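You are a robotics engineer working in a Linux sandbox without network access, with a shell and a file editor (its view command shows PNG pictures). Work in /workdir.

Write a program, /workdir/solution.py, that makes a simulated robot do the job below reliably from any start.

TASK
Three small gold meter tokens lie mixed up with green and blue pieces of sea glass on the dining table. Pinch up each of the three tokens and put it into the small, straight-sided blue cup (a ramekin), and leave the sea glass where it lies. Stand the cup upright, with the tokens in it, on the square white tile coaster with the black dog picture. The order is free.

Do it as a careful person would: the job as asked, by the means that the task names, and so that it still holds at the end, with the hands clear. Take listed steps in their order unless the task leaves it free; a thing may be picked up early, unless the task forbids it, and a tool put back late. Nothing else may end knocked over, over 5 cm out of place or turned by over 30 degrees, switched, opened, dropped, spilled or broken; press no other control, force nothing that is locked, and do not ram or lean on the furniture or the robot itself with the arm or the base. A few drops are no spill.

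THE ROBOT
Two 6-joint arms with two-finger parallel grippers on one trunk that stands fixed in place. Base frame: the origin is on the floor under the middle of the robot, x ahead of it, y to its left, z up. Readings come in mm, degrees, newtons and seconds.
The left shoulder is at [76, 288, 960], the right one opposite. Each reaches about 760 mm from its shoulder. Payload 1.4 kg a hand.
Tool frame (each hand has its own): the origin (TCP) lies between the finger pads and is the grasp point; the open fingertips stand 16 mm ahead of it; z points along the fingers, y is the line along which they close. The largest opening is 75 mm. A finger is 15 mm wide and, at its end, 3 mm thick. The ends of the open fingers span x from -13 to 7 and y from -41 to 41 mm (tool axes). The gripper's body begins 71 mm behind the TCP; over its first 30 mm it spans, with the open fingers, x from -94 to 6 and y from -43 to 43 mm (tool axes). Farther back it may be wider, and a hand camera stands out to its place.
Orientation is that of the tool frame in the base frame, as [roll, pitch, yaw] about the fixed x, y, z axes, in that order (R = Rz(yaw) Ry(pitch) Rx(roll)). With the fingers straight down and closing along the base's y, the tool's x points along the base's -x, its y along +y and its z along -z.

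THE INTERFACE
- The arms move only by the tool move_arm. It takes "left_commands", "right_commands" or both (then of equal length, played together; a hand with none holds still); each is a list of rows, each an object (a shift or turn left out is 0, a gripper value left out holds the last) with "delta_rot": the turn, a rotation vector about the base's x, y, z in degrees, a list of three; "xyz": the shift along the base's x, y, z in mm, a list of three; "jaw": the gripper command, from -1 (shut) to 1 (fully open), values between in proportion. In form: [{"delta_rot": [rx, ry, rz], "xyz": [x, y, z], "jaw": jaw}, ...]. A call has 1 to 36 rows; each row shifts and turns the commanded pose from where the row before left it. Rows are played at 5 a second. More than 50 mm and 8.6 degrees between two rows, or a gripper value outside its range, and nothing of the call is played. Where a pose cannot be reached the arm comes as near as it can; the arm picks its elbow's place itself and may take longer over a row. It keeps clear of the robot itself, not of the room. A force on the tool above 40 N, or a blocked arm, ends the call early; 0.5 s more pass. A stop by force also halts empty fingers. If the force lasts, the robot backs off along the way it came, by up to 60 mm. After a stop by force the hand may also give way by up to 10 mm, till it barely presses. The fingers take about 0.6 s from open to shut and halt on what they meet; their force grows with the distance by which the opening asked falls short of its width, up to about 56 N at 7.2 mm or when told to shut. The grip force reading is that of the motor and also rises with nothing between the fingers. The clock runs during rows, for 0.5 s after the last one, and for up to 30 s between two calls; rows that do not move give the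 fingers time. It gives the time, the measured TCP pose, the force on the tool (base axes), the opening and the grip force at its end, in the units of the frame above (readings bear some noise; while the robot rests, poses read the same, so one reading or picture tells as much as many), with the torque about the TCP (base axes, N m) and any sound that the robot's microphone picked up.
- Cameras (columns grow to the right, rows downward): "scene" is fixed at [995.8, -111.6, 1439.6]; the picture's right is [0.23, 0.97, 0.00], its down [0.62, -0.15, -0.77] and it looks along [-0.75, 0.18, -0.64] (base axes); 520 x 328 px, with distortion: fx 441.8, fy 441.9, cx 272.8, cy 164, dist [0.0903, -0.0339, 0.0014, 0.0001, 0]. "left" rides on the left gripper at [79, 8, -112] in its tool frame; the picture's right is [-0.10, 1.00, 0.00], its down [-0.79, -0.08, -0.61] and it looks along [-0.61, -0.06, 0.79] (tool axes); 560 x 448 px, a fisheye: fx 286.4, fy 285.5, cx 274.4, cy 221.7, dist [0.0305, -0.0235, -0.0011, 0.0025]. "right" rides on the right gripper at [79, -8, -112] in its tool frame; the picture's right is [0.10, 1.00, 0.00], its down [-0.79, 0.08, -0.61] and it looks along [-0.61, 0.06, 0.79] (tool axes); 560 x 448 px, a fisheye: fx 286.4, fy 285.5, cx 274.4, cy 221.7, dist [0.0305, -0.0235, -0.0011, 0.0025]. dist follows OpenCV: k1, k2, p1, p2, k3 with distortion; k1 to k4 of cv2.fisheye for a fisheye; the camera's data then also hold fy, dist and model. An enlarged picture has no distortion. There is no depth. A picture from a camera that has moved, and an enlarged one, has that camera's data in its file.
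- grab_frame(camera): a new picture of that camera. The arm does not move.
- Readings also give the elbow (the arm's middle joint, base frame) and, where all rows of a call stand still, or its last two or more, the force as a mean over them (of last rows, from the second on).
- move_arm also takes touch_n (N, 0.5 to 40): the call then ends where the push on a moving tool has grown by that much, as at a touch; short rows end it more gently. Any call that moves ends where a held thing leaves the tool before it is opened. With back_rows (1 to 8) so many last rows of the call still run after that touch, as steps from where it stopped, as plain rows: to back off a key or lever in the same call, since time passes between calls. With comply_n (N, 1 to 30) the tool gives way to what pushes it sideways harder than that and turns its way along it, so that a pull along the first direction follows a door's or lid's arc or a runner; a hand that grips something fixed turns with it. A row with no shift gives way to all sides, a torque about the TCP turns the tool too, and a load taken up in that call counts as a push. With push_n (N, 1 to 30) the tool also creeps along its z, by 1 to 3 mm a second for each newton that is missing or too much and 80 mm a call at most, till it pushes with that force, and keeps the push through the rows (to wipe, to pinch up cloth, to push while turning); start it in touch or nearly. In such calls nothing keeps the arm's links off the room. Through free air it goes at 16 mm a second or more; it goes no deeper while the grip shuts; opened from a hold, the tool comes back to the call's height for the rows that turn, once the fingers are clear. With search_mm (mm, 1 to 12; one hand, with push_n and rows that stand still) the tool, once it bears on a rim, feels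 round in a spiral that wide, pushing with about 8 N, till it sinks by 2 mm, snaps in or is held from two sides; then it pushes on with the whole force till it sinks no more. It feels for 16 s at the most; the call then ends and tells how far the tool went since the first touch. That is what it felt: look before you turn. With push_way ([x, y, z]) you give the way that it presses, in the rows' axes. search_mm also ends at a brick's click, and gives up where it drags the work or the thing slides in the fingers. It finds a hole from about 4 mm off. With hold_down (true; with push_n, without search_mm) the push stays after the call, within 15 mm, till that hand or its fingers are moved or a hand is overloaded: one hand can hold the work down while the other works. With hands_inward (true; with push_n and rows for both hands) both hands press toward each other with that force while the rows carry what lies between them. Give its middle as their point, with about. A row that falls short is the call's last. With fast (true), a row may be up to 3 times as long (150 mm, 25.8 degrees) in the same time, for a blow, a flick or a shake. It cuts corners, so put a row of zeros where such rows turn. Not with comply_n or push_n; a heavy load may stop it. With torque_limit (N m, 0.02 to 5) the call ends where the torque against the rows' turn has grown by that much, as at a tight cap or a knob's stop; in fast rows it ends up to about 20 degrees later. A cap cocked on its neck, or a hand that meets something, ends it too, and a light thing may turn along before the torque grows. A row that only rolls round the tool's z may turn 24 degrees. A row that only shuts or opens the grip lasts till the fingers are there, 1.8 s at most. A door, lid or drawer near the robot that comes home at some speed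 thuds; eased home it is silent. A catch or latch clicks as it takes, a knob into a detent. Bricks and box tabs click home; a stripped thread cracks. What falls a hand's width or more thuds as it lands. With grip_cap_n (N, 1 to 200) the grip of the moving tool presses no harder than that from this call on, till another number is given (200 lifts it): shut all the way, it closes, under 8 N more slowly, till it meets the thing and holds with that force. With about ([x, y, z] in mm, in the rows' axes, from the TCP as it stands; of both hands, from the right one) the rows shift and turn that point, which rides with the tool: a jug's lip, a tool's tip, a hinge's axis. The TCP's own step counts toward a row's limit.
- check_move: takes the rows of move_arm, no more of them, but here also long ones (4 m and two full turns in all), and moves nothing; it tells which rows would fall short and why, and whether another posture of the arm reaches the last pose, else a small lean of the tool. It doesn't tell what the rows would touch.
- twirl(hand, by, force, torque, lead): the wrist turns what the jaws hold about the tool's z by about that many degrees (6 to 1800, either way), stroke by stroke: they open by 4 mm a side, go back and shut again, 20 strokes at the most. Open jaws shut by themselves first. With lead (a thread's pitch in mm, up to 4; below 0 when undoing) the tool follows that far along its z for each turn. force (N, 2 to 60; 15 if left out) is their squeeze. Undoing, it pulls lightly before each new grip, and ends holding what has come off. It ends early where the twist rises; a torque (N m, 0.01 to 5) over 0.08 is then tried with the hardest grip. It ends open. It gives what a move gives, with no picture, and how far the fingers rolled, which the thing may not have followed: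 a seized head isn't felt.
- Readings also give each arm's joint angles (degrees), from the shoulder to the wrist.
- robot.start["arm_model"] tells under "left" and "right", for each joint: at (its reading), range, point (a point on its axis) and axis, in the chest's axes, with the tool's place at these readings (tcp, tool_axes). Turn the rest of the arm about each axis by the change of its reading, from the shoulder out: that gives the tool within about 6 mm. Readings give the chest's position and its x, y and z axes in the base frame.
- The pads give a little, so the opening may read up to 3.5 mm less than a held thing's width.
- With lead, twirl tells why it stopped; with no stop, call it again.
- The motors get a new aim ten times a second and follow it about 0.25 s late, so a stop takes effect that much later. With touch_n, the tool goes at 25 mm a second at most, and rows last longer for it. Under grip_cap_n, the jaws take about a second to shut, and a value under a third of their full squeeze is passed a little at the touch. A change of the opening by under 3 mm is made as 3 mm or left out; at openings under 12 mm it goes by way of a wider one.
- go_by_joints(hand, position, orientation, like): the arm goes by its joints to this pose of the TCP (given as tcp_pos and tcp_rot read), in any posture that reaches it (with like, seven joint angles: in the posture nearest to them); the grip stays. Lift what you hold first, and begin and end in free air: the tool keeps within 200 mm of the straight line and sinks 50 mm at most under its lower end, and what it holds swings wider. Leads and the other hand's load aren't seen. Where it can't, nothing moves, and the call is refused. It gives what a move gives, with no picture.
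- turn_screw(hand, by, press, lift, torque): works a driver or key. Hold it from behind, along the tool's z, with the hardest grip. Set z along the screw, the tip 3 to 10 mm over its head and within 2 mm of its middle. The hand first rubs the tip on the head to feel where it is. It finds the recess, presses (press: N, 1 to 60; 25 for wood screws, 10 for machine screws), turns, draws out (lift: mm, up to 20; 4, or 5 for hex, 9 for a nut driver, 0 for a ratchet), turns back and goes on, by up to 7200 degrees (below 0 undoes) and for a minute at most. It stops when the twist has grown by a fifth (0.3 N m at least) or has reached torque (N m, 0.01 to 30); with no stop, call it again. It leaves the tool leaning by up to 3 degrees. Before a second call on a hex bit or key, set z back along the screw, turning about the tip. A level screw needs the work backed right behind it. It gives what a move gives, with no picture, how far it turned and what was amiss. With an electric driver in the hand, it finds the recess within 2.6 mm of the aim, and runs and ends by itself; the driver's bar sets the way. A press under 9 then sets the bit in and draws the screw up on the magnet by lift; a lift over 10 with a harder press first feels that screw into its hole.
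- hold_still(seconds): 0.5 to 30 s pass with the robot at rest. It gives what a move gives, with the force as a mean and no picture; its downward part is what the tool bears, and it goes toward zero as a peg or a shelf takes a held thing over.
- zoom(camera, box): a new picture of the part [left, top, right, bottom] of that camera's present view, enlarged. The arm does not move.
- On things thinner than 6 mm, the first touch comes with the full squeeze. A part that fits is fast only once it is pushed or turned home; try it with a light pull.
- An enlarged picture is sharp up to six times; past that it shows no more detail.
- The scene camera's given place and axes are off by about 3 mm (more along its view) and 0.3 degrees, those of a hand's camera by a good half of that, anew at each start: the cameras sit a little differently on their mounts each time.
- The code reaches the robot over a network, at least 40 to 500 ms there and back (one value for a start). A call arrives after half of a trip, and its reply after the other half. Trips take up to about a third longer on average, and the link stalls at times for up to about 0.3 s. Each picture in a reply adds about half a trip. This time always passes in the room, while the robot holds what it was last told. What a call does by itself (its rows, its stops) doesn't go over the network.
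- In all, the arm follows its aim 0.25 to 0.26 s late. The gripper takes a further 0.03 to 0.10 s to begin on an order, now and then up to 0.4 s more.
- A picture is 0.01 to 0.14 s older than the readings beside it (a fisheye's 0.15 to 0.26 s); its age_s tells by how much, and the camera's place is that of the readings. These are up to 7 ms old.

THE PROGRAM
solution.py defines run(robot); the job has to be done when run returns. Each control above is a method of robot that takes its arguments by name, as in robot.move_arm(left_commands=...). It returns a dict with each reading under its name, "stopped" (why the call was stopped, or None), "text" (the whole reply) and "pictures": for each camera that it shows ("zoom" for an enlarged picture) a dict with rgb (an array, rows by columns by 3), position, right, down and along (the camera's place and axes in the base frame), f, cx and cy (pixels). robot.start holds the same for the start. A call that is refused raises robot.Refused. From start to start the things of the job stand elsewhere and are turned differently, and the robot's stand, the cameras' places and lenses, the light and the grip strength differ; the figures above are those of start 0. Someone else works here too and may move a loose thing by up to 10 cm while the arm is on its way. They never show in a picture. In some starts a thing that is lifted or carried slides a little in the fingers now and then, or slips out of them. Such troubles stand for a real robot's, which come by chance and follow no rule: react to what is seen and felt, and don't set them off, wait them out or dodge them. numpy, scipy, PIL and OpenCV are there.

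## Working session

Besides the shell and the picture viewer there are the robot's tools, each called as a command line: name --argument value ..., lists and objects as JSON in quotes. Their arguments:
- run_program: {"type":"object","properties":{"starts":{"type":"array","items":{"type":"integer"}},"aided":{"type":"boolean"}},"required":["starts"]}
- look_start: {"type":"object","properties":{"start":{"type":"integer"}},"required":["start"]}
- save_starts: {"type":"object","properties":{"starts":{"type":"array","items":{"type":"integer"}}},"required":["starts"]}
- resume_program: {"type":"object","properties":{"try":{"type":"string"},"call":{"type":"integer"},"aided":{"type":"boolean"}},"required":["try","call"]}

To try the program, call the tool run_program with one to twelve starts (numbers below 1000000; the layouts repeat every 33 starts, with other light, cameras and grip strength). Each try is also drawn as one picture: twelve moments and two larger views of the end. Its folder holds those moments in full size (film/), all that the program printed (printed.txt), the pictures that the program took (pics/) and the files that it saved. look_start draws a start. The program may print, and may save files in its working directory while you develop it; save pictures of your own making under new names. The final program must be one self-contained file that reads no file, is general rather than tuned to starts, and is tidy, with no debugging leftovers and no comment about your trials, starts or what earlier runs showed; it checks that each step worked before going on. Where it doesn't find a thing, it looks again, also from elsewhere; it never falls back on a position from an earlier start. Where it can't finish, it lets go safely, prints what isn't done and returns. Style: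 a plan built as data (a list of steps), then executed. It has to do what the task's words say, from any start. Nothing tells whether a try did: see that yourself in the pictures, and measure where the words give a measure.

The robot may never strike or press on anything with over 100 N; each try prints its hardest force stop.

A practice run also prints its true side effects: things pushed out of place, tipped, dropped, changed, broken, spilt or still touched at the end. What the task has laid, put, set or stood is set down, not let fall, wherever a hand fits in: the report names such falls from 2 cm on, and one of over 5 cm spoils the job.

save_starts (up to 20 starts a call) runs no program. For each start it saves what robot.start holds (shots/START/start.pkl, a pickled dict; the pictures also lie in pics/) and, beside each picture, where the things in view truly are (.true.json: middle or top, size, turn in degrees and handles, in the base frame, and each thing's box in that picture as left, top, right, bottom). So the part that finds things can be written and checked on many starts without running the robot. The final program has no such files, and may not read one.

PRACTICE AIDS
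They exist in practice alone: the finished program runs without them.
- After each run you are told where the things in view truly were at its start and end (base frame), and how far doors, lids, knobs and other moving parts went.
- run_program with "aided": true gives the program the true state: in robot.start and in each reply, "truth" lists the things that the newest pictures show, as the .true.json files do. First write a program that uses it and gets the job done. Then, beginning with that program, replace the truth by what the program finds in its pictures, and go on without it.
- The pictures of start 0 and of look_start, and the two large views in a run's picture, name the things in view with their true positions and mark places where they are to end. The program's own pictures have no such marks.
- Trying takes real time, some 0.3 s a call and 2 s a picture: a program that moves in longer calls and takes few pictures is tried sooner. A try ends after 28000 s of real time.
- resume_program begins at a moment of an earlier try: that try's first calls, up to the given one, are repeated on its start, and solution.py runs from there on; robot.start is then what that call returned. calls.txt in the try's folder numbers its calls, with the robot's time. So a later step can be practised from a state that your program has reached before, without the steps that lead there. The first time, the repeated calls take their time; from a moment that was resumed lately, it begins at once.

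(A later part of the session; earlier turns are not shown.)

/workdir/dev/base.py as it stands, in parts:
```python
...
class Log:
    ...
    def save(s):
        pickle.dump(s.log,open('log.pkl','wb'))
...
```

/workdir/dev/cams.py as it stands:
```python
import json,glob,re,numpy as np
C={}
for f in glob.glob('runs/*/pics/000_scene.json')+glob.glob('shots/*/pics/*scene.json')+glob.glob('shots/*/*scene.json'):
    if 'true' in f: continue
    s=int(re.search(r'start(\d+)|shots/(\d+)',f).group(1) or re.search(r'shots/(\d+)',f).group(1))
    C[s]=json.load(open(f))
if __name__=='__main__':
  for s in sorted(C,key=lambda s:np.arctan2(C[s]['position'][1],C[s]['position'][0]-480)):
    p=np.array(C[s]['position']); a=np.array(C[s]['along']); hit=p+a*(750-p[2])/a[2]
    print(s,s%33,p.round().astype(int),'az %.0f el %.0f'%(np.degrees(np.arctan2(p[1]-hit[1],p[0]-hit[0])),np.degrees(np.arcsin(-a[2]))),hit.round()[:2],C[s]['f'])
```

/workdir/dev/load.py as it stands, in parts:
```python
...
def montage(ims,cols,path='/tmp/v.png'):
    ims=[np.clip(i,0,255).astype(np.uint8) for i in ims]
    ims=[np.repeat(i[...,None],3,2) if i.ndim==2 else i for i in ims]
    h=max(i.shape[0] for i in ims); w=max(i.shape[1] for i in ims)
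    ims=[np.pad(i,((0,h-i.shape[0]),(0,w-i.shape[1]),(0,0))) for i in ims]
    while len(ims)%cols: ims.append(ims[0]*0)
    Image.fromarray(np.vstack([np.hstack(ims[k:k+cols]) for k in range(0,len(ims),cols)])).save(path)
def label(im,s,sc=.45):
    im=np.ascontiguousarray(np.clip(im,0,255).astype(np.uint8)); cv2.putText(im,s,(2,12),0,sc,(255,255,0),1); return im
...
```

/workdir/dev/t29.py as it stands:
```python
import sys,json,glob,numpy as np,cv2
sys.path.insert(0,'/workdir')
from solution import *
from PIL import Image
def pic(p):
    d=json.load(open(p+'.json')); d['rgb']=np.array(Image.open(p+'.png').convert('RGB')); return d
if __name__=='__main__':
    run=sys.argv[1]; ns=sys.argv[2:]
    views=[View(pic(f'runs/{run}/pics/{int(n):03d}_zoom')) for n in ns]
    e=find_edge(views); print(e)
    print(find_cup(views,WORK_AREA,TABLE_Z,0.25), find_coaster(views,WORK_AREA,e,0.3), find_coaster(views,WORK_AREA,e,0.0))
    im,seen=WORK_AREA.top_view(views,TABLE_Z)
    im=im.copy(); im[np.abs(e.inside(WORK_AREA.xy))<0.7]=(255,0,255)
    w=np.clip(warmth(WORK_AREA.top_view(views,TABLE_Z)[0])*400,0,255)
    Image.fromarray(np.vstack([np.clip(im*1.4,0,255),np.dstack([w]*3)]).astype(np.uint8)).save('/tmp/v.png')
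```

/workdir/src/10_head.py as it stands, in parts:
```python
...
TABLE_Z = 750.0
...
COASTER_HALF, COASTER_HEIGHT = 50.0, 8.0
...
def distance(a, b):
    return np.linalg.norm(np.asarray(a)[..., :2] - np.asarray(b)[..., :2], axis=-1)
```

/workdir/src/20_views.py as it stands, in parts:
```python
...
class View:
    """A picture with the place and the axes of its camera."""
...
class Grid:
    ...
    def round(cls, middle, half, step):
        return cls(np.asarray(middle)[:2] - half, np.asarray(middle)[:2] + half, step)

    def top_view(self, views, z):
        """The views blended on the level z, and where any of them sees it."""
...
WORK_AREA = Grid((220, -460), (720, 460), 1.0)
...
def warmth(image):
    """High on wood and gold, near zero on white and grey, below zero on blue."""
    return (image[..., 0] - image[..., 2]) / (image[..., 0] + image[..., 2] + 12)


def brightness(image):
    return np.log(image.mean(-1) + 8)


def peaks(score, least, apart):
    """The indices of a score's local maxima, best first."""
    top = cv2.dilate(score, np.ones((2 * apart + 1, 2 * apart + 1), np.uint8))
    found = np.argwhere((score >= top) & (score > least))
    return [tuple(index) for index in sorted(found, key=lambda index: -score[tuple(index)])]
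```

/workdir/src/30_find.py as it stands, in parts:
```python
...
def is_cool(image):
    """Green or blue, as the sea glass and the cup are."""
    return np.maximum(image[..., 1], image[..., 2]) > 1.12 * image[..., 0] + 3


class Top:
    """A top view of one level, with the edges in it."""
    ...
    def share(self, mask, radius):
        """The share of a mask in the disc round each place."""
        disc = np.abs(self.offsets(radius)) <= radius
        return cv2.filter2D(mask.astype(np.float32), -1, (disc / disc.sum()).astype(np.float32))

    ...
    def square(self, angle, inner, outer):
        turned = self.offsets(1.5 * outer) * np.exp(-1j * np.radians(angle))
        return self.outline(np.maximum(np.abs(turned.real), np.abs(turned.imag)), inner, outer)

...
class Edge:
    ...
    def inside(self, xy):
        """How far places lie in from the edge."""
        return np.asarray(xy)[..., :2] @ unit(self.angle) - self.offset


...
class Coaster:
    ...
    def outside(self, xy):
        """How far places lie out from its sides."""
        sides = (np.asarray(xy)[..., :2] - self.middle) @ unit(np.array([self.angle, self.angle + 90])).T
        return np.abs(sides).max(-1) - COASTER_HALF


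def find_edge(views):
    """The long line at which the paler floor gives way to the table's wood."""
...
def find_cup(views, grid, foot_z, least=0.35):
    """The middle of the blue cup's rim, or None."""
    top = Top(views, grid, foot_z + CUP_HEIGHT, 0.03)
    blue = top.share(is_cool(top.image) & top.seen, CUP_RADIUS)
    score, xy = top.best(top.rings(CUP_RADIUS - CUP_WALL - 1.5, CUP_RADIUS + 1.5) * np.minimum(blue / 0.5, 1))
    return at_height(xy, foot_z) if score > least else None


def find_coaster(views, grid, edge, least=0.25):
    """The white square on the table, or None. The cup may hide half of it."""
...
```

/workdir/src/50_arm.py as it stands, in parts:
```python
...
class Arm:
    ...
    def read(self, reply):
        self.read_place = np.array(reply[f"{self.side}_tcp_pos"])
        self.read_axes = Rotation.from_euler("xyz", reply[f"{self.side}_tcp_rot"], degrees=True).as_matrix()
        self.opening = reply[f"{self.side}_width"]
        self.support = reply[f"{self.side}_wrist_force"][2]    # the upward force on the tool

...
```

View /workdir/runs/023_start221/film.png

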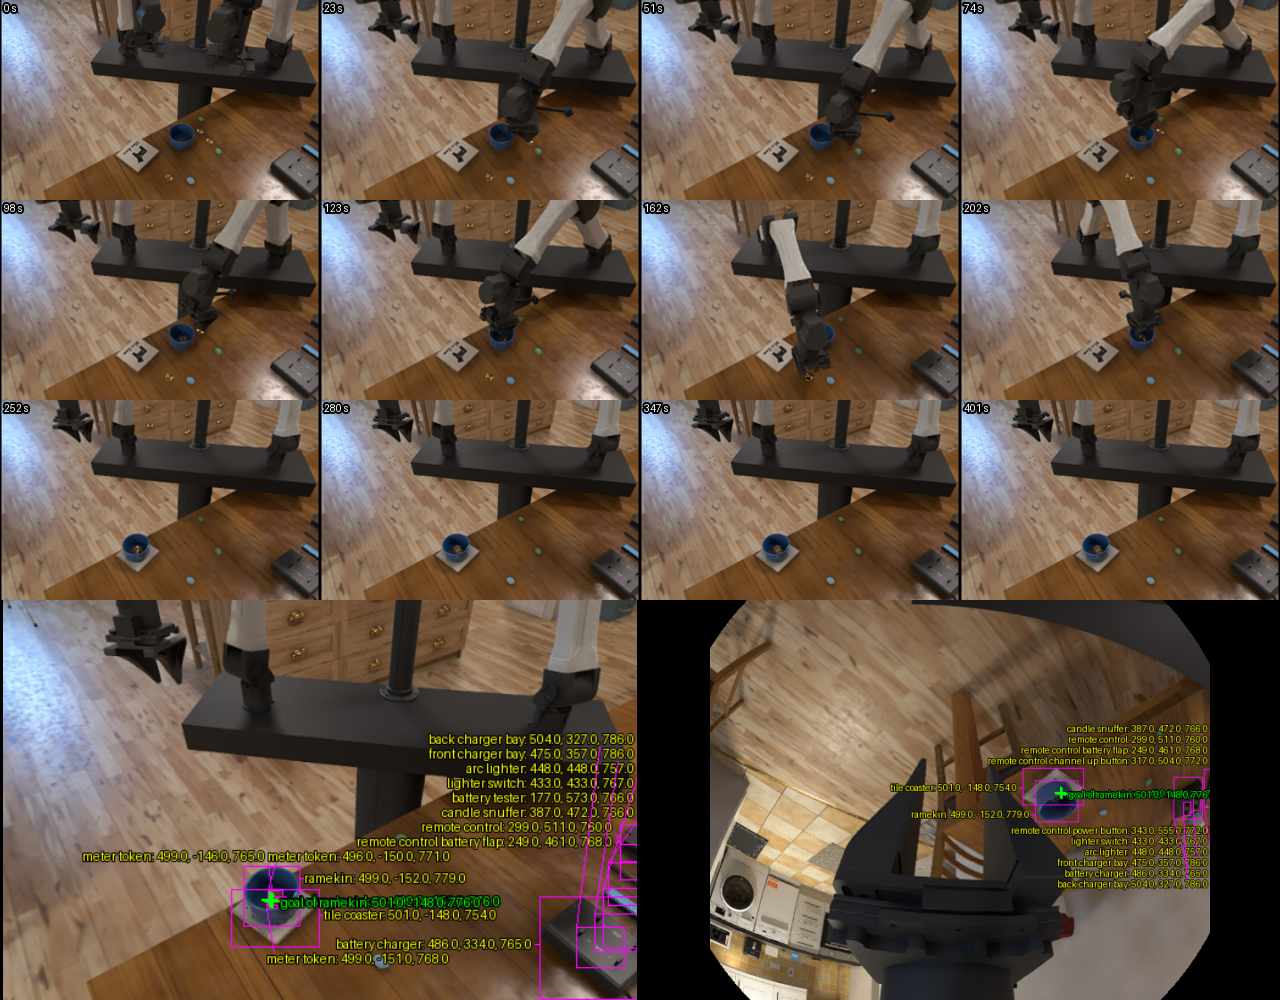

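```bash
cd /workdir && ls runs/023_start221/pics | grep png | tail -12; cat > dev/t30.py <<'E'
import sys
sys.path.insert(0,'dev')
from t29 import *
run=sys.argv[1]
zs=sorted(glob.glob(f'runs/{run}/pics/*_zoom.png'))
out=[]
for sel in (zs[:4],zs[-4:]):
    views=[View(pic(z[:-4])) for z in sel]
    e=find_edge(views); print(sel,e)
    print(find_cup(views,WORK_AREA,TABLE_Z,0.25), find_coaster(views,WORK_AREA,e,0.3), [ (l,find_coaster(views,WORK_AREA,e,l) is not None) for l in (.35,.4,.45,.5,.6)])
    im,seen=WORK_AREA.top_view(views,TABLE_Z+7)
    im=im.copy(); im[np.abs(e.inside(WORK_AREA.xy))<0.7]=(255,0,255)
    c=find_coaster(views,WORK_AREA,e,0.0); im[np.abs(c.outside(WORK_AREA.xy))<0.7]=(0,255,0)
    out.append(im)
Image.fromarray(np.clip(np.vstack(out)*1.4,0,255).astype(np.uint8)).save('/tmp/v.png')
E
python dev/t30.py 023_start221
```

```text
309_scene.png
310_zoom.png
311_zoom.png
312_zoom.png
313_zoom.png
315_left.png
317_scene.png
318_zoom.png
319_zoom.png
320_zoom.png
321_zoom.png
323_left.png
['runs/023_start221/pics/004_zoom.png', 'runs/023_start221/pics/005_zoom.png', 'runs/023_start221/pics/006_zoom.png', 'runs/023_start221/pics/007_zoom.png'] Edge(angle=np.float64(45.5), offset=np.float64(195.5))
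[417. -14. 750.] Coaster(middle=array([ 496., -146.]), angle=60) [(0.35, True), (0.4, True), (0.45, True), (0.5, True), (0.6, True)]
['runs/023_start221/pics/318_zoom.png', 'runs/023_start221/pics/319_zoom.png', 'runs/023_start221/pics/320_zoom.png', 'runs/023_start221/pics/321_zoom.png'] Edge(angle=np.float64(45.5), offset=np.float64(195.5))
[ 487. -153.  750.] Coaster(middle=array([458., 341.]), angle=45) [(0.35, True), (0.4, True), (0.45, True), (0.5, True), (0.6, True)]
```

View /tmp/v.png

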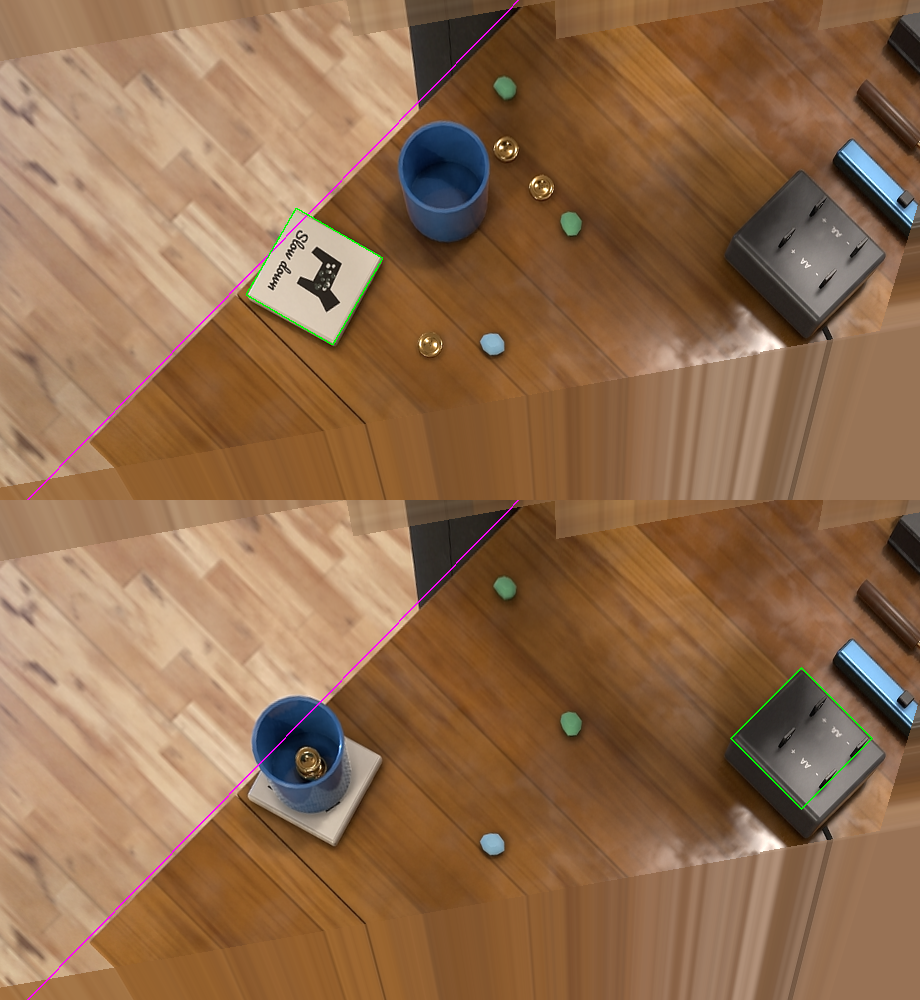

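save_starts --starts '[300,301,302,303,304,305,306,307,308,309,310,311,312,313,314,315,316,317,318,319]'

```text
shots/300: start.pkl, pics/000_scene.true.json, pics/000_right.true.json, pics/000_left.true.json
shots/301: start.pkl, pics/000_scene.true.json, pics/000_right.true.json, pics/000_left.true.json
shots/302: start.pkl, pics/000_scene.true.json, pics/000_right.true.json, pics/000_left.true.json
shots/303: start.pkl, pics/000_scene.true.json, pics/000_right.true.json, pics/000_left.true.json
shots/304: start.pkl, pics/000_scene.true.json, pics/000_right.true.json, pics/000_left.true.json
shots/305: start.pkl, pics/000_scene.true.json, pics/000_right.true.json, pics/000_left.true.json
shots/306: start.pkl, pics/000_scene.true.json, pics/000_right.true.json, pics/000_left.true.json
shots/307: start.pkl, pics/000_scene.true.json, pics/000_right.true.json, pics/000_left.true.json
shots/308: start.pkl, pics/000_scene.true.json, pics/000_right.true.json, pics/000_left.true.json
shots/309: start.pkl, pics/000_scene.true.json, pics/000_right.true.json, pics/000_left.true.json
shots/310: start.pkl, pics/000_scene.true.json, pics/000_right.true.json, pics/000_left.true.json
shots/311: start.pkl, pics/000_scene.true.json, pics/000_right.true.json, pics/000_left.true.json
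shots/312: start.pkl, pics/000_scene.true.json, pics/000_right.true.json, pics/000_left.true.json
shots/313: start.pkl, pics/000_scene.true.json, pics/000_right.true.json, pics/000_left.true.json
shots/314: start.pkl, pics/000_scene.true.json, pics/000_right.true.json, pics/000_left.true.json
shots/315: start.pkl, pics/000_scene.true.json, pics/000_right.true.json, pics/000_left.true.json
shots/316: start.pkl, pics/000_scene.true.json, pics/000_right.true.json, pics/000_left.true.json
shots/317: start.pkl, pics/000_scene.true.json, pics/000_right.true.json, pics/000_left.true.json
shots/318: start.pkl, pics/000_scene.true.json, pics/000_right.true.json, pics/000_left.true.json
shots/319: start.pkl, pics/000_scene.true.json, pics/000_right.true.json, pics/000_left.true.json
```

save_starts --starts '[320,321,322,323,324,325,326,327,328,329,330,331,332,333,334,335,336,337,338,339]'

```text
shots/320: start.pkl, pics/000_scene.true.json, pics/000_right.true.json, pics/000_left.true.json
shots/321: start.pkl, pics/000_scene.true.json, pics/000_right.true.json, pics/000_left.true.json
shots/322: start.pkl, pics/000_scene.true.json, pics/000_right.true.json, pics/000_left.true.json
shots/323: start.pkl, pics/000_scene.true.json, pics/000_right.true.json, pics/000_left.true.json
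shots/324: start.pkl, pics/000_scene.true.json, pics/000_right.true.json, pics/000_left.true.json
shots/325: start.pkl, pics/000_scene.true.json, pics/000_right.true.json, pics/000_left.true.json
shots/326: start.pkl, pics/000_scene.true.json, pics/000_right.true.json, pics/000_left.true.json
shots/327: start.pkl, pics/000_scene.true.json, pics/000_right.true.json, pics/000_left.true.json
shots/328: start.pkl, pics/000_scene.true.json, pics/000_right.true.json, pics/000_left.true.json
shots/329: start.pkl, pics/000_scene.true.json, pics/000_right.true.json, pics/000_left.true.json
shots/330: start.pkl, pics/000_scene.true.json, pics/000_right.true.json, pics/000_left.true.json
shots/331: start.pkl, pics/000_scene.true.json, pics/000_right.true.json, pics/000_left.true.json
shots/332: start.pkl, pics/000_scene.true.json, pics/000_right.true.json, pics/000_left.true.json
shots/333: start.pkl, pics/000_scene.true.json, pics/000_right.true.json, pics/000_left.true.json
shots/334: start.pkl, pics/000_scene.true.json, pics/000_right.true.json, pics/000_left.true.json
shots/335: start.pkl, pics/000_scene.true.json, pics/000_right.true.json, pics/000_left.true.json
shots/336: start.pkl, pics/000_scene.true.json, pics/000_right.true.json, pics/000_left.true.json
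shots/337: start.pkl, pics/000_scene.true.json, pics/000_right.true.json, pics/000_left.true.json
shots/338: start.pkl, pics/000_scene.true.json, pics/000_right.true.json, pics/000_left.true.json
shots/339: start.pkl, pics/000_scene.true.json, pics/000_right.true.json, pics/000_left.true.json
```

save_starts --starts '[340,341,342,343,344,345,346,347,348,349,350,351,352,353,354,355,356,357,358,359]'

```text
shots/340: start.pkl, pics/000_scene.true.json, pics/000_right.true.json, pics/000_left.true.json
shots/341: start.pkl, pics/000_scene.true.json, pics/000_right.true.json, pics/000_left.true.json
shots/342: start.pkl, pics/000_scene.true.json, pics/000_right.true.json, pics/000_left.true.json
shots/343: start.pkl, pics/000_scene.true.json, pics/000_right.true.json, pics/000_left.true.json
shots/344: start.pkl, pics/000_scene.true.json, pics/000_right.true.json, pics/000_left.true.json
shots/345: start.pkl, pics/000_scene.true.json, pics/000_right.true.json, pics/000_left.true.json
shots/346: start.pkl, pics/000_scene.true.json, pics/000_right.true.json, pics/000_left.true.json
shots/347: start.pkl, pics/000_scene.true.json, pics/000_right.true.json, pics/000_left.true.json
shots/348: start.pkl, pics/000_scene.true.json, pics/000_right.true.json, pics/000_left.true.json
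shots/349: start.pkl, pics/000_scene.true.json, pics/000_right.true.json, pics/000_left.true.json
shots/350: start.pkl, pics/000_scene.true.json, pics/000_right.true.json, pics/000_left.true.json
shots/351: start.pkl, pics/000_scene.true.json, pics/000_right.true.json, pics/000_left.true.json
shots/352: start.pkl, pics/000_scene.true.json, pics/000_right.true.json, pics/000_left.true.json
shots/353: start.pkl, pics/000_scene.true.json, pics/000_right.true.json, pics/000_left.true.json
shots/354: start.pkl, pics/000_scene.true.json, pics/000_right.true.json, pics/000_left.true.json
shots/355: start.pkl, pics/000_scene.true.json, pics/000_right.true.json, pics/000_left.true.json
shots/356: start.pkl, pics/000_scene.true.json, pics/000_right.true.json, pics/000_left.true.json
shots/357: start.pkl, pics/000_scene.true.json, pics/000_right.true.json, pics/000_left.true.json
shots/358: start.pkl, pics/000_scene.true.json, pics/000_right.true.json, pics/000_left.true.json
shots/359: start.pkl, pics/000_scene.true.json, pics/000_right.true.json, pics/000_left.true.json
```

save_starts --starts '[360,361,362,363,364,365,366,367,368,369,370,371,372,373,374,375,376,377,378,379]'

```text
shots/360: start.pkl, pics/000_scene.true.json, pics/000_right.true.json, pics/000_left.true.json
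shots/361: start.pkl, pics/000_scene.true.json, pics/000_right.true.json, pics/000_left.true.json
shots/362: start.pkl, pics/000_scene.true.json, pics/000_right.true.json, pics/000_left.true.json
shots/363: start.pkl, pics/000_scene.true.json, pics/000_right.true.json, pics/000_left.true.json
shots/364: start.pkl, pics/000_scene.true.json, pics/000_right.true.json, pics/000_left.true.json
shots/365: start.pkl, pics/000_scene.true.json, pics/000_right.true.json, pics/000_left.true.json
shots/366: start.pkl, pics/000_scene.true.json, pics/000_right.true.json, pics/000_left.true.json
shots/367: start.pkl, pics/000_scene.true.json, pics/000_right.true.json, pics/000_left.true.json
shots/368: start.pkl, pics/000_scene.true.json, pics/000_right.true.json, pics/000_left.true.json
shots/369: start.pkl, pics/000_scene.true.json, pics/000_right.true.json, pics/000_left.true.json
shots/370: start.pkl, pics/000_scene.true.json, pics/000_right.true.json, pics/000_left.true.json
shots/371: start.pkl, pics/000_scene.true.json, pics/000_right.true.json, pics/000_left.true.json
shots/372: start.pkl, pics/000_scene.true.json, pics/000_right.true.json, pics/000_left.true.json
shots/373: start.pkl, pics/000_scene.true.json, pics/000_right.true.json, pics/000_left.true.json
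shots/374: start.pkl, pics/000_scene.true.json, pics/000_right.true.json, pics/000_left.true.json
shots/375: start.pkl, pics/000_scene.true.json, pics/000_right.true.json, pics/000_left.true.json
shots/376: start.pkl, pics/000_scene.true.json, pics/000_right.true.json, pics/000_left.true.json
shots/377: start.pkl, pics/000_scene.true.json, pics/000_right.true.json, pics/000_left.true.json
shots/378: start.pkl, pics/000_scene.true.json, pics/000_right.true.json, pics/000_left.true.json
shots/379: start.pkl, pics/000_scene.true.json, pics/000_right.true.json, pics/000_left.true.json
```

save_starts --starts '[380,381,382,383,384,385,386,387,388,389,390,391,392,393,394,395,396,397,398,399]'

```text
shots/380: start.pkl, pics/000_scene.true.json, pics/000_right.true.json, pics/000_left.true.json
shots/381: start.pkl, pics/000_scene.true.json, pics/000_right.true.json, pics/000_left.true.json
shots/382: start.pkl, pics/000_scene.true.json, pics/000_right.true.json, pics/000_left.true.json
shots/383: start.pkl, pics/000_scene.true.json, pics/000_right.true.json, pics/000_left.true.json
shots/384: start.pkl, pics/000_scene.true.json, pics/000_right.true.json, pics/000_left.true.json
shots/385: start.pkl, pics/000_scene.true.json, pics/000_right.true.json, pics/000_left.true.json
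shots/386: start.pkl, pics/000_scene.true.json, pics/000_right.true.json, pics/000_left.true.json
shots/387: start.pkl, pics/000_scene.true.json, pics/000_right.true.json, pics/000_left.true.json
shots/388: start.pkl, pics/000_scene.true.json, pics/000_right.true.json, pics/000_left.true.json
shots/389: start.pkl, pics/000_scene.true.json, pics/000_right.true.json, pics/000_left.true.json
shots/390: start.pkl, pics/000_scene.true.json, pics/000_right.true.json, pics/000_left.true.json
shots/391: start.pkl, pics/000_scene.true.json, pics/000_right.true.json, pics/000_left.true.json
shots/392: start.pkl, pics/000_scene.true.json, pics/000_right.true.json, pics/000_left.true.json
shots/393: start.pkl, pics/000_scene.true.json, pics/000_right.true.json, pics/000_left.true.json
shots/394: start.pkl, pics/000_scene.true.json, pics/000_right.true.json, pics/000_left.true.json
shots/395: start.pkl, pics/000_scene.true.json, pics/000_right.true.json, pics/000_left.true.json
shots/396: start.pkl, pics/000_scene.true.json, pics/000_right.true.json, pics/000_left.true.json
shots/397: start.pkl, pics/000_scene.true.json, pics/000_right.true.json, pics/000_left.true.json
shots/398: start.pkl, pics/000_scene.true.json, pics/000_right.true.json, pics/000_left.true.json
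shots/399: start.pkl, pics/000_scene.true.json, pics/000_right.true.json, pics/000_left.true.json
```

```bash
cd /workdir; python dev/cams.py > /tmp/c.txt; wc -l /tmp/c.txt; head -12 /tmp/c.txt; echo ...; tail -24 /tmp/c.txt; python - <<'E'
import pickle,glob,numpy as np
L=[];R=[]
for f in glob.glob('shots/*/start.pkl'):
    s=pickle.load(open(f,'rb')); L.append(s['left_tcp_pos']); R.append(s['right_tcp_pos'])
print(np.min(L,0),np.max(L,0),np.min(R,0),np.max(R,0)); print(s['arm_model']['left'])
E
```

```text
193 /tmp/c.txt
341 11 [  83 -611 1327] az -123 el 32 [588. 182.] 397.0
316 19 [ 148 -593 1464] az -113 el 43 [450. 125.] 418.3
324 27 [ 254 -686 1396] az -95 el 41 [322.  44.] 358.9
304 7 [ 275 -709 1391] az -94 el 38 [333. 121.] 435.5
389 26 [ 435 -639 1443] az -78 el 45 [289.  27.] 406.6
212 14 [ 451 -704 1358] az -82 el 37 [343. 100.] 394.5
305 8 [ 480 -884 1591] az -78 el 39 [264. 124.] 441.8
302 5 [ 510 -724 1524] az -74 el 44 [292.  44.] 419.8
392 29 [ 534 -960 1500] az -80 el 33 [336. 167.] 441.8
327 30 [ 574 -666 1348] az -74 el 36 [354. 120.] 404.7
24 24 [ 594 -710 1464] az -71 el 43 [344.  16.] 428.0
340 10 [ 588 -400 1519] az -51 el 59 [291. -36.] 441.8
...
365 2 [ 757  339 1313] az 41 el 37 [ 189. -161.] 419.9
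310 13 [ 774  370 1642] az 47 el 52 [ 293. -140.] 441.8
342 12 [ 735  356 1406] az 43 el 45 [254. -89.] 425.0
371 8 [ 709  329 1482] az 42 el 51 [267. -69.] 393.8
214 16 [ 840  596 1430] az 39 el 37 [155.  35.] 441.8
116 17 [ 751  491 1582] az 55 el 47 [ 303. -152.] 441.8
359 29 [ 692  387 1532] az 47 el 54 [308. -23.] 388.9
345 15 [ 691  394 1538] az 44 el 59 [357.  68.] 441.8
128 29 [ 713  438 1483] az 49 el 50 [303. -27.] 390.1
315 18 [ 612  265 1562] az 45 el 58 [247. -99.] 387.4
398 2 [ 564  292 1508] az 49 el 54 [ 199. -128.] 409.7
379 16 [ 618  531 1616] az 63 el 51 [297. -90.] 441.8
17 17 [ 640  742 1574] az 71 el 39 [ 307. -214.] 441.8
381 18 [ 586  505 1358] az 60 el 39 [ 206. -142.] 382.2
113 14 [ 524  511 1488] az 73 el 50 [341. -77.] 389.7
114 15 [ 421  568 1491] az 84 el 52 [355. -12.] 397.4
230 32 [ 427  446 1424] az 77 el 47 [ 285. -170.] 441.8
109 10 [ 401  515 1314] az 81 el 35 [ 270. -271.] 441.3
106 7 [ 302  852 1621] az 93 el 39 [ 351. -224.] 441.8
226 28 [ 341  549 1436] az 93 el 41 [ 382. -235.] 432.5
13 13 [ 337  560 1638] az 91 el 48 [ 348. -248.] 441.8
351 21 [ 290  573 1356] az 98 el 35 [ 403. -270.] 441.8
376 13 [ 240  543 1639] az 100 el 56 [347. -41.] 308.5
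227 29 [ 188  579 1429] az 108 el 42 [ 417. -141.] 409.3
[246.8  15.8 979.7] [ 336.8  465.6 1032.5] [ 242.9 -483.6  981.7] [ 349.8  -64.2 1033.2]
{'at': [32.59, 18.25, 0.0, 82.5, 79.34, 89.64, 32.29], 'range': [[-148.0, 173.0], [-88.0, 118.0], [0.0, 0.0], [2.0, 175.0], [-88.0, 88.0], [2.0, 178.0], [-118.0, 118.0]], 'point': [[60.0, 300.0, -40.9], [76.8, 289.2, 0.0], [76.8, 289.2, 0.0], [146.5, 244.7, 250.7], [358.7, 109.0, 264.0], [391.9, 87.8, 189.9], [358.5, 108.9, 154.7]], 'axis': [[0.0, 0.0, -1.0], [0.5387, 0.8425, 0.0], [0.0, 0.0, 0.0], [0.5387, 0.8425, 0.0], [0.5387, 0.8425, 0.0], [0.8425, -0.5387, -0.0015], [0.0046, 0.0045, 1.0]], 'slides': [False, False, False, False, False, False, False], 'tcp': [313.8, 108.6, 23.9], 'tool_axes': [[-1.0, 0.0054, 0.0046], [0.0054, 1.0, -0.0045], [-0.0046, -0.0045, -1.0]]}
```

```bash
cd /workdir && python - <<'E'
exec(open('dev/load.py').read())
ims=[]
for s in (341,316,324,304,351,376):
    st=pickle.load(open(f'shots/{s}/start.pkl','rb'))
    ims.append(label(st['pictures']['scene']['rgb'],f"{s} L{np.round(st['left_tcp_pos'])} R{np.round(st['right_tcp_pos'])}"))
montage(ims,2)
E
```

```text
(no output)
```

View /tmp/v.png

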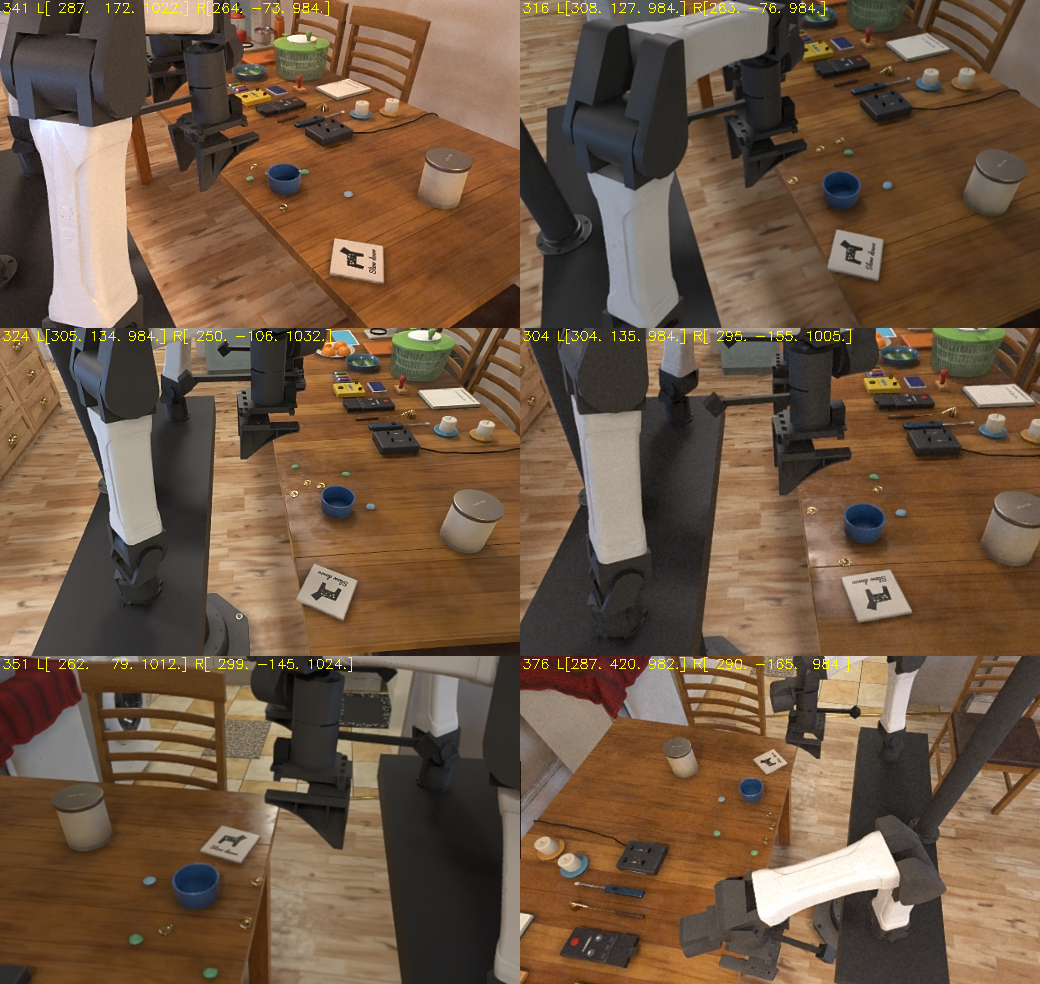

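```bash
cd /workdir && cat > dev/t31.py <<'E'
import sys,re,os,pickle
sys.path.insert(0,'dev')
from t29 import *
from multiprocessing import Pool
cv2.setNumThreads(1)
def surveys(run):
    fs=sorted(glob.glob(run+'/pics/*.png')); out=[]
    for i,f in enumerate(fs):
        if f.endswith('_scene.png') and not f.endswith('000_scene.png'):
            z=[]
            for g in fs[i+1:i+5]:
                if g.endswith('zoom.png') and json.load(open(g[:-4]+'.json'))['position'][2]>1250: z.append(g[:-4])
                else: break
            if len(z)>=3: out.append(z)
    return out
def cands(views,grid,edge):
    top = Top(views, grid, TABLE_Z + COASTER_HEIGHT - 1, 0.03)
    on_table, light = edge.inside(grid.xy) > 15, brightness(top.image)
    usual = np.median(light[top.seen & on_table])
    white = top.seen & (warmth(top.image) < 0.33) & ~is_cool(top.image) & (light > usual - 0.1)
    likely = on_table * np.minimum(top.share(white, COASTER_HALF) / 0.25, 1)
    S=np.array([top.square(a, COASTER_HALF - 3, COASTER_HALF + 2) * likely for a in range(0,90,3)])
    m=S.max(0).astype(np.float32); out=[]
    for ix in peaks(m,0.12,70)[:3]:
        c=Coaster(grid.xy[ix],3*S[:,ix[0],ix[1]].argmax()); ins=(c.outside(grid.xy)<-3)&top.seen
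        w=ins&white
        out.append((m[ix],c.middle,np.percentile(light[ins&~is_cool(top.image)&(warmth(top.image)<.33)],75)-usual if w.any() else 0, np.median(warmth(top.image)[w]) if w.any() else 0, np.percentile(light[ins],8)-usual,usual))
    return out
def work(run):
    S=surveys(run)
    if not S: return None
    r=[]
    for z in (S[0],S[-1]):
        views=[View(pic(p)) for p in z]; e=find_edge(views); r.append(cands(views,WORK_AREA,e))
    return run,r
if __name__=='__main__':
    seen={}
    for r in sorted(glob.glob('runs/0[12]*')): seen[r.split('start')[1]]=r
    with Pool(os.cpu_count()) as p: R=[x for x in p.map(work,list(seen.values())) if x]
    pickle.dump(R,open('/tmp/co.pkl','wb'))
    for run,r in R:
        c0=r[0][0][1] if r[0] else None
        print(run[5:],' || '.join(' | '.join('%s%.2f b%.2f w%.2f d%.1f'%('*' if c0 is not None and distance(c[1],c0)<20 else '',c[0],c[2],c[3],c[4]) for c in x[:2]) for x in r))
E
nproc; time python dev/t31.py
```

```text
2
018_start11 *0.79 b0.68 w0.10 d-0.8 | 0.22 b0.84 w0.14 d0.5 || *0.52 b0.54 w0.09 d-1.1 | 0.18 b0.83 w0.14 d0.6
019_start12 *0.79 b0.68 w0.08 d-0.7 | 0.38 b0.46 w0.03 d0.1 || *0.65 b0.55 w0.07 d-1.1 | 0.38 b0.45 w0.03 d0.1
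019_start16 *0.80 b0.59 w0.08 d-0.8 | 0.22 b0.05 w0.26 d-0.3 || *0.54 b0.27 w0.07 d-1.1 | 0.22 b0.06 w0.27 d-0.2
018_start17 *0.76 b0.65 w0.11 d-0.3 | 0.27 b0.41 w0.28 d-0.1 || *0.52 b0.59 w0.10 d-0.7 | 0.27 b0.48 w0.28 d0.0
018_start2 *0.81 b0.74 w0.15 d-0.7 | 0.21 b0.38 w0.30 d-0.0 || *0.57 b0.58 w0.14 d-0.9 | 0.21 b0.35 w0.30 d-0.0
018_start30 *0.83 b0.69 w0.12 d-0.7 | 0.20 b0.36 w0.28 d-1.0 || *0.57 b0.56 w0.11 d-1.1 | 0.28 b0.27 w0.30 d-0.1
012_start100 *0.72 b0.63 w0.08 d-0.7 | 0.38 b0.19 w0.23 d-0.4 || *0.55 b0.48 w0.07 d-1.0 | 0.37 b0.32 w0.28 d0.1
019_start102 *0.76 b0.75 w0.13 d-0.7 | 0.22 b0.77 w0.18 d-0.6 || *0.63 b0.59 w0.11 d-0.8 | 0.22 b0.83 w0.18 d-0.5
012_start103 *0.75 b0.60 w0.14 d-0.7 | 0.43 b0.41 w0.10 d-0.2 || *0.58 b0.46 w0.13 d-1.1 | 0.43 b0.39 w0.10 d-0.1
012_start104 *0.83 b0.74 w0.11 d-0.5 | 0.20 b0.61 w0.27 d0.0 || *0.57 b0.53 w0.09 d-0.7 | 0.20 b0.64 w0.26 d0.1
019_start106 *0.70 b1.06 w0.10 d0.6 | 0.34 b0.76 w0.30 d0.6 || *0.55 b0.65 w0.11 d-0.6 | 0.34 b0.56 w0.25 d0.2
012_start108 *0.77 b0.66 w0.14 d-0.7 | 0.35 b0.44 w0.24 d-0.0 || *0.58 b0.54 w0.13 d-0.9 | 0.34 b0.42 w0.24 d-0.0
012_start109 *0.63 b1.19 w0.11 d0.9 | 0.45 b0.41 w0.28 d0.0 || *0.51 b0.67 w0.12 d-0.7 | 0.30 b0.47 w0.28 d0.0
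012_start112 *0.80 b0.71 w0.16 d-0.7 || *0.60 b0.56 w0.14 d-0.9 | 0.15 b0.73 w0.23 d-0.0
012_start113 *0.72 b0.84 w0.12 d0.2 | 0.32 b0.74 w0.25 d-0.6 || *0.56 b0.68 w0.10 d-0.7 | 0.31 b0.78 w0.25 d-0.5
014_start114 *0.71 b0.77 w0.12 d-0.1 | 0.33 b0.79 w0.22 d0.6 || *0.59 b0.61 w0.11 d-0.6 | 0.33 b0.85 w0.22 d0.7
016_start116 *0.84 b0.71 w0.15 d-0.5 | 0.21 b0.60 w0.27 d-0.2 || *0.84 b0.71 w0.15 d-0.5 | 0.21 b0.60 w0.27 d-0.2
014_start118 *0.78 b0.69 w0.13 d-0.6 | 0.16 b0.36 w0.27 d-0.2 || *0.60 b0.55 w0.11 d-1.0 | 0.30 b0.66 w0.11 d-0.2
014_start119 *0.81 b0.64 w0.10 d-0.6 | 0.21 b0.10 w0.28 d-0.6 || *0.59 b0.52 w0.09 d-1.1 | 0.26 b0.22 w0.30 d-0.0
019_start120 *0.82 b0.67 w0.14 d-0.7 | 0.25 b0.99 w0.14 d0.6 || *0.63 b0.41 w0.13 d-1.0 | 0.25 b1.02 w0.14 d0.6
016_start121 *0.79 b0.66 w0.12 d-0.8 | 0.17 b0.46 w0.24 d-0.2 || *0.79 b0.66 w0.12 d-0.8 | 0.17 b0.46 w0.24 d-0.2
014_start122 *0.73 b0.80 w0.10 d-0.7 | 0.38 b0.19 w0.06 d-0.5 || *0.59 b0.66 w0.09 d-1.0 | 0.37 b0.11 w0.06 d-0.6
014_start123 *0.84 b0.68 w0.16 d-0.6 | 0.20 b0.49 w0.28 d-0.0 || *0.56 b0.50 w0.14 d-0.7 | 0.17 b0.48 w0.26 d-0.1
014_start128 *0.76 b0.75 w0.13 d-0.7 | 0.26 b0.47 w0.22 d-0.5 || *0.59 b0.67 w0.11 d-0.6 | 0.26 b0.53 w0.22 d-0.4
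016_start129 *0.83 b0.77 w0.12 d-0.8 | 0.17 b0.57 w0.23 d-0.0 || *0.83 b0.77 w0.12 d-0.8 | 0.17 b0.57 w0.23 d-0.0
017_start0 *0.76 b0.66 w0.11 d-0.8 | 0.22 b0.35 w0.29 d-0.0 || *0.53 b0.54 w0.09 d-1.1 | 0.27 b0.20 w0.31 d-0.1
017_start13 *0.76 b0.82 w0.12 d-0.1 | 0.33 b0.77 w0.19 d0.4 || *0.54 b0.63 w0.11 d-0.6 | 0.27 b0.78 w0.18 d-0.5
017_start22 *0.85 b0.74 w0.10 d-0.4 | 0.22 b0.42 w0.22 d-0.1 || *0.63 b0.55 w0.09 d-1.0 | 0.23 b0.47 w0.22 d-0.1
017_start24 *0.78 b0.58 w0.14 d-0.3 | 0.26 b0.86 w0.15 d0.4 || *0.56 b0.38 w0.12 d-1.2 | 0.30 b0.31 w0.24 d-0.2
017_start6 *0.78 b0.58 w0.16 d-0.7 | 0.25 b0.71 w0.19 d0.3 || *0.50 b0.33 w0.15 d-1.2 | 0.25 b0.70 w0.19 d0.3
019_start9 *0.79 b0.71 w0.07 d-0.7 | 0.17 b0.68 w0.22 d-0.1 || *0.57 b0.55 w0.07 d-0.7 | 0.17 b0.59 w0.18 d-0.0
018_start20 *0.79 b0.68 w0.13 d-0.5 | 0.20 b0.97 w0.13 d0.7 || *0.61 b0.52 w0.12 d-0.8 | 0.20 b0.97 w0.13 d0.7
018_start23 *0.75 b0.78 w0.15 d-1.0 | 0.25 b0.55 w0.23 d-0.2 || *0.56 b0.56 w0.14 d-0.9 | 0.23 b0.42 w0.24 d-0.4
020_start199 *0.72 b0.64 w0.19 d-0.8 | 0.37 b0.34 w0.13 d0.1 || *0.57 b0.47 w0.17 d-1.0 | 0.37 b0.30 w0.13 d0.0
020_start202 *0.82 b0.72 w0.16 d-0.4 | 0.29 b0.14 w0.19 d0.0 || *0.61 b0.60 w0.15 d-0.9 | 0.29 b0.15 w0.19 d0.1
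020_start203 *0.87 b0.67 w0.14 d-0.6 | 0.17 b0.19 w0.13 d-0.0 || *0.58 b0.49 w0.13 d-0.9 | 0.18 b0.54 w0.28 d-0.1
021_start206 *0.81 b0.75 w0.06 d-0.1 | 0.36 b0.18 w0.29 d-0.1 || *0.55 b0.55 w0.06 d-1.0 | 0.36 b0.21 w0.28 d-0.1
020_start208 *0.83 b0.62 w0.09 d-0.8 | 0.27 b0.40 w0.04 d-0.2 || *0.67 b0.45 w0.08 d-1.0 | 0.27 b0.44 w0.04 d-0.1
021_start216 *0.75 b0.75 w0.08 d-0.8 | 0.22 b0.71 w0.13 d-0.5 || *0.61 b0.50 w0.07 d-1.0 | 0.21 b0.74 w0.13 d-0.4
020_start223 *0.78 b0.57 w0.09 d-0.8 | 0.19 b0.59 w0.19 d-0.0 || *0.60 b0.53 w0.08 d-1.0 | 0.18 b0.46 w0.18 d-0.3
020_start224 *0.78 b0.73 w0.11 d-0.7 | 0.18 b0.26 w0.29 d-0.1 || *0.59 b0.55 w0.11 d-0.9 | 0.23 b0.27 w0.28 d-0.0
020_start225 *0.69 b0.63 w0.10 d-0.8 | 0.17 b0.42 w0.28 d0.3 || *0.56 b0.47 w0.08 d-1.0 | 0.17 b0.58 w0.27 d0.4
021_start226 *0.71 b0.99 w0.14 d0.6 | 0.38 b1.06 w0.13 d0.8 || *0.47 b0.66 w0.15 d-0.5 | 0.30 b1.07 w0.09 d-0.4
020_start229 *0.84 b0.63 w0.12 d-0.6 | 0.39 b0.07 w0.09 d-0.2 || *0.55 b0.37 w0.11 d-1.2 | 0.39 b0.07 w0.08 d-0.2
020_start230 *0.75 b0.79 w0.09 d0.1 | 0.25 b0.61 w0.22 d-0.6 || *0.60 b0.64 w0.08 d-0.6 | 0.29 b0.17 w0.29 d-0.0
022_start198 *0.77 b0.72 w0.09 d-0.5 | 0.27 b0.14 w0.30 d-0.2 || *0.51 b0.55 w0.09 d-0.7 | 0.27 b0.58 w0.20 d0.2
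022_start200 *0.80 b0.73 w0.10 d-0.7 || *0.57 b0.62 w0.08 d-1.0
022_start201 *0.74 b0.69 w0.13 d-0.3 | 0.29 b0.10 w0.08 d-0.3 || *0.59 b0.49 w0.12 d-1.1 | 0.29 b0.08 w0.08 d-0.3
022_start204 *0.77 b0.71 w0.13 d-0.6 | 0.16 b0.35 w0.05 d-0.8 || *0.54 b0.54 w0.12 d-0.8 | 0.14 b0.67 w0.21 d-0.0
022_start205 *0.79 b0.67 w0.06 d-0.7 | 0.25 b0.57 w0.21 d0.3 || *0.65 b0.44 w0.05 d-1.1 | 0.26 b0.57 w0.21 d0.3
022_start207 *0.80 b0.72 w0.06 d-0.6 | 0.24 b0.59 w0.16 d-0.1 || *0.63 b0.56 w0.04 d-0.9 | 0.26 b0.48 w0.24 d-0.2
022_start209 *0.83 b0.77 w0.15 d-0.6 | 0.23 b0.73 w0.24 d-0.4 || *0.60 b0.61 w0.13 d-0.8 | 0.23 b0.82 w0.23 d-0.3
022_start210 *0.78 b0.68 w0.14 d-0.5 | 0.28 b0.21 w0.10 d0.1 || *0.59 b0.34 w0.13 d-1.0 | 0.29 b0.33 w0.29 d0.0
022_start211 *0.76 b0.72 w0.16 d-0.7 | 0.15 b0.37 w0.30 d-0.1 || *0.54 b0.59 w0.15 d-0.6 | 0.14 b0.29 w0.30 d-0.2
022_start212 *0.77 b1.24 w0.06 d0.8 | 0.36 b0.47 w0.21 d0.1 || *0.49 b0.72 w0.08 d-1.1 | 0.30 b0.09 w0.28 d-0.2
022_start213 *0.77 b0.56 w0.13 d-0.7 | 0.28 b0.10 w0.01 d-1.1 || *0.64 b0.31 w0.13 d-1.1 | 0.14 b0.75 w0.14 d0.4
022_start214 *0.69 b0.72 w0.11 d-0.6 | 0.20 b0.59 w0.24 d-0.3 || *0.50 b0.52 w0.10 d-0.6 | 0.19 b0.91 w0.20 d0.1
023_start215 *0.80 b0.73 w0.15 d-0.9 | 0.15 b0.48 w0.28 d-0.1 || *0.57 b0.62 w0.13 d-0.7
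023_start217 *0.77 b0.68 w0.11 d-0.8 | 0.22 b0.57 w0.25 d0.2 || *0.59 b0.51 w0.10 d-1.0 | 0.23 b0.54 w0.26 d0.2
023_start218 *0.74 b0.71 w0.12 d-0.9 || *0.61 b0.52 w0.10 d-1.0 | 0.14 b0.35 w0.25 d-0.1
023_start219 *0.84 b0.72 w0.09 d-0.6 | 0.23 b0.29 w0.30 d-0.0 || *0.57 b0.60 w0.08 d-0.9 | 0.21 b0.28 w0.29 d0.0
023_start220 *0.82 b0.69 w0.11 d-0.7 | 0.14 b0.33 w0.28 d0.1 || *0.68 b0.57 w0.10 d-0.9 | 0.14 b0.32 w0.28 d0.1
023_start221 *0.71 b0.79 w0.09 d-0.7 | 0.63 b0.34 w0.04 d-0.5 || 0.64 b0.37 w0.04 d-0.6 | *0.56 b0.62 w0.08 d-0.9
023_start222 *0.86 b0.70 w0.12 d-0.7 | 0.19 b0.24 w0.16 d-0.0 || *0.62 b0.51 w0.10 d-1.0 | 0.19 b0.26 w0.16 d0.0
023_start227  || 
023_start228 *0.88 b0.72 w0.10 d-0.6 | 0.20 b0.37 w0.29 d-0.1 || *0.54 b0.61 w0.07 d-0.9 | 0.20 b0.46 w0.29 d-0.0
023_start231 *0.76 b0.66 w0.14 d-0.8 | 0.26 b0.88 w0.14 d0.2 || *0.60 b0.47 w0.13 d-0.9 | 0.26 b0.87 w0.14 d0.2
023_start232 *0.79 b0.62 w0.05 d-0.8 | 0.35 b0.45 w-0.01 d0.1 || *0.59 b0.39 w0.04 d-1.1 | 0.35 b0.47 w-0.01 d0.1
023_start234 *0.81 b0.64 w0.09 d-0.9 | 0.37 b0.51 w0.04 d0.1 || *0.58 b0.54 w0.08 d-1.2 | 0.38 b0.52 w0.04 d0.1
real	1m51.497s
user	3m19.810s
sys	0m9.445s
```

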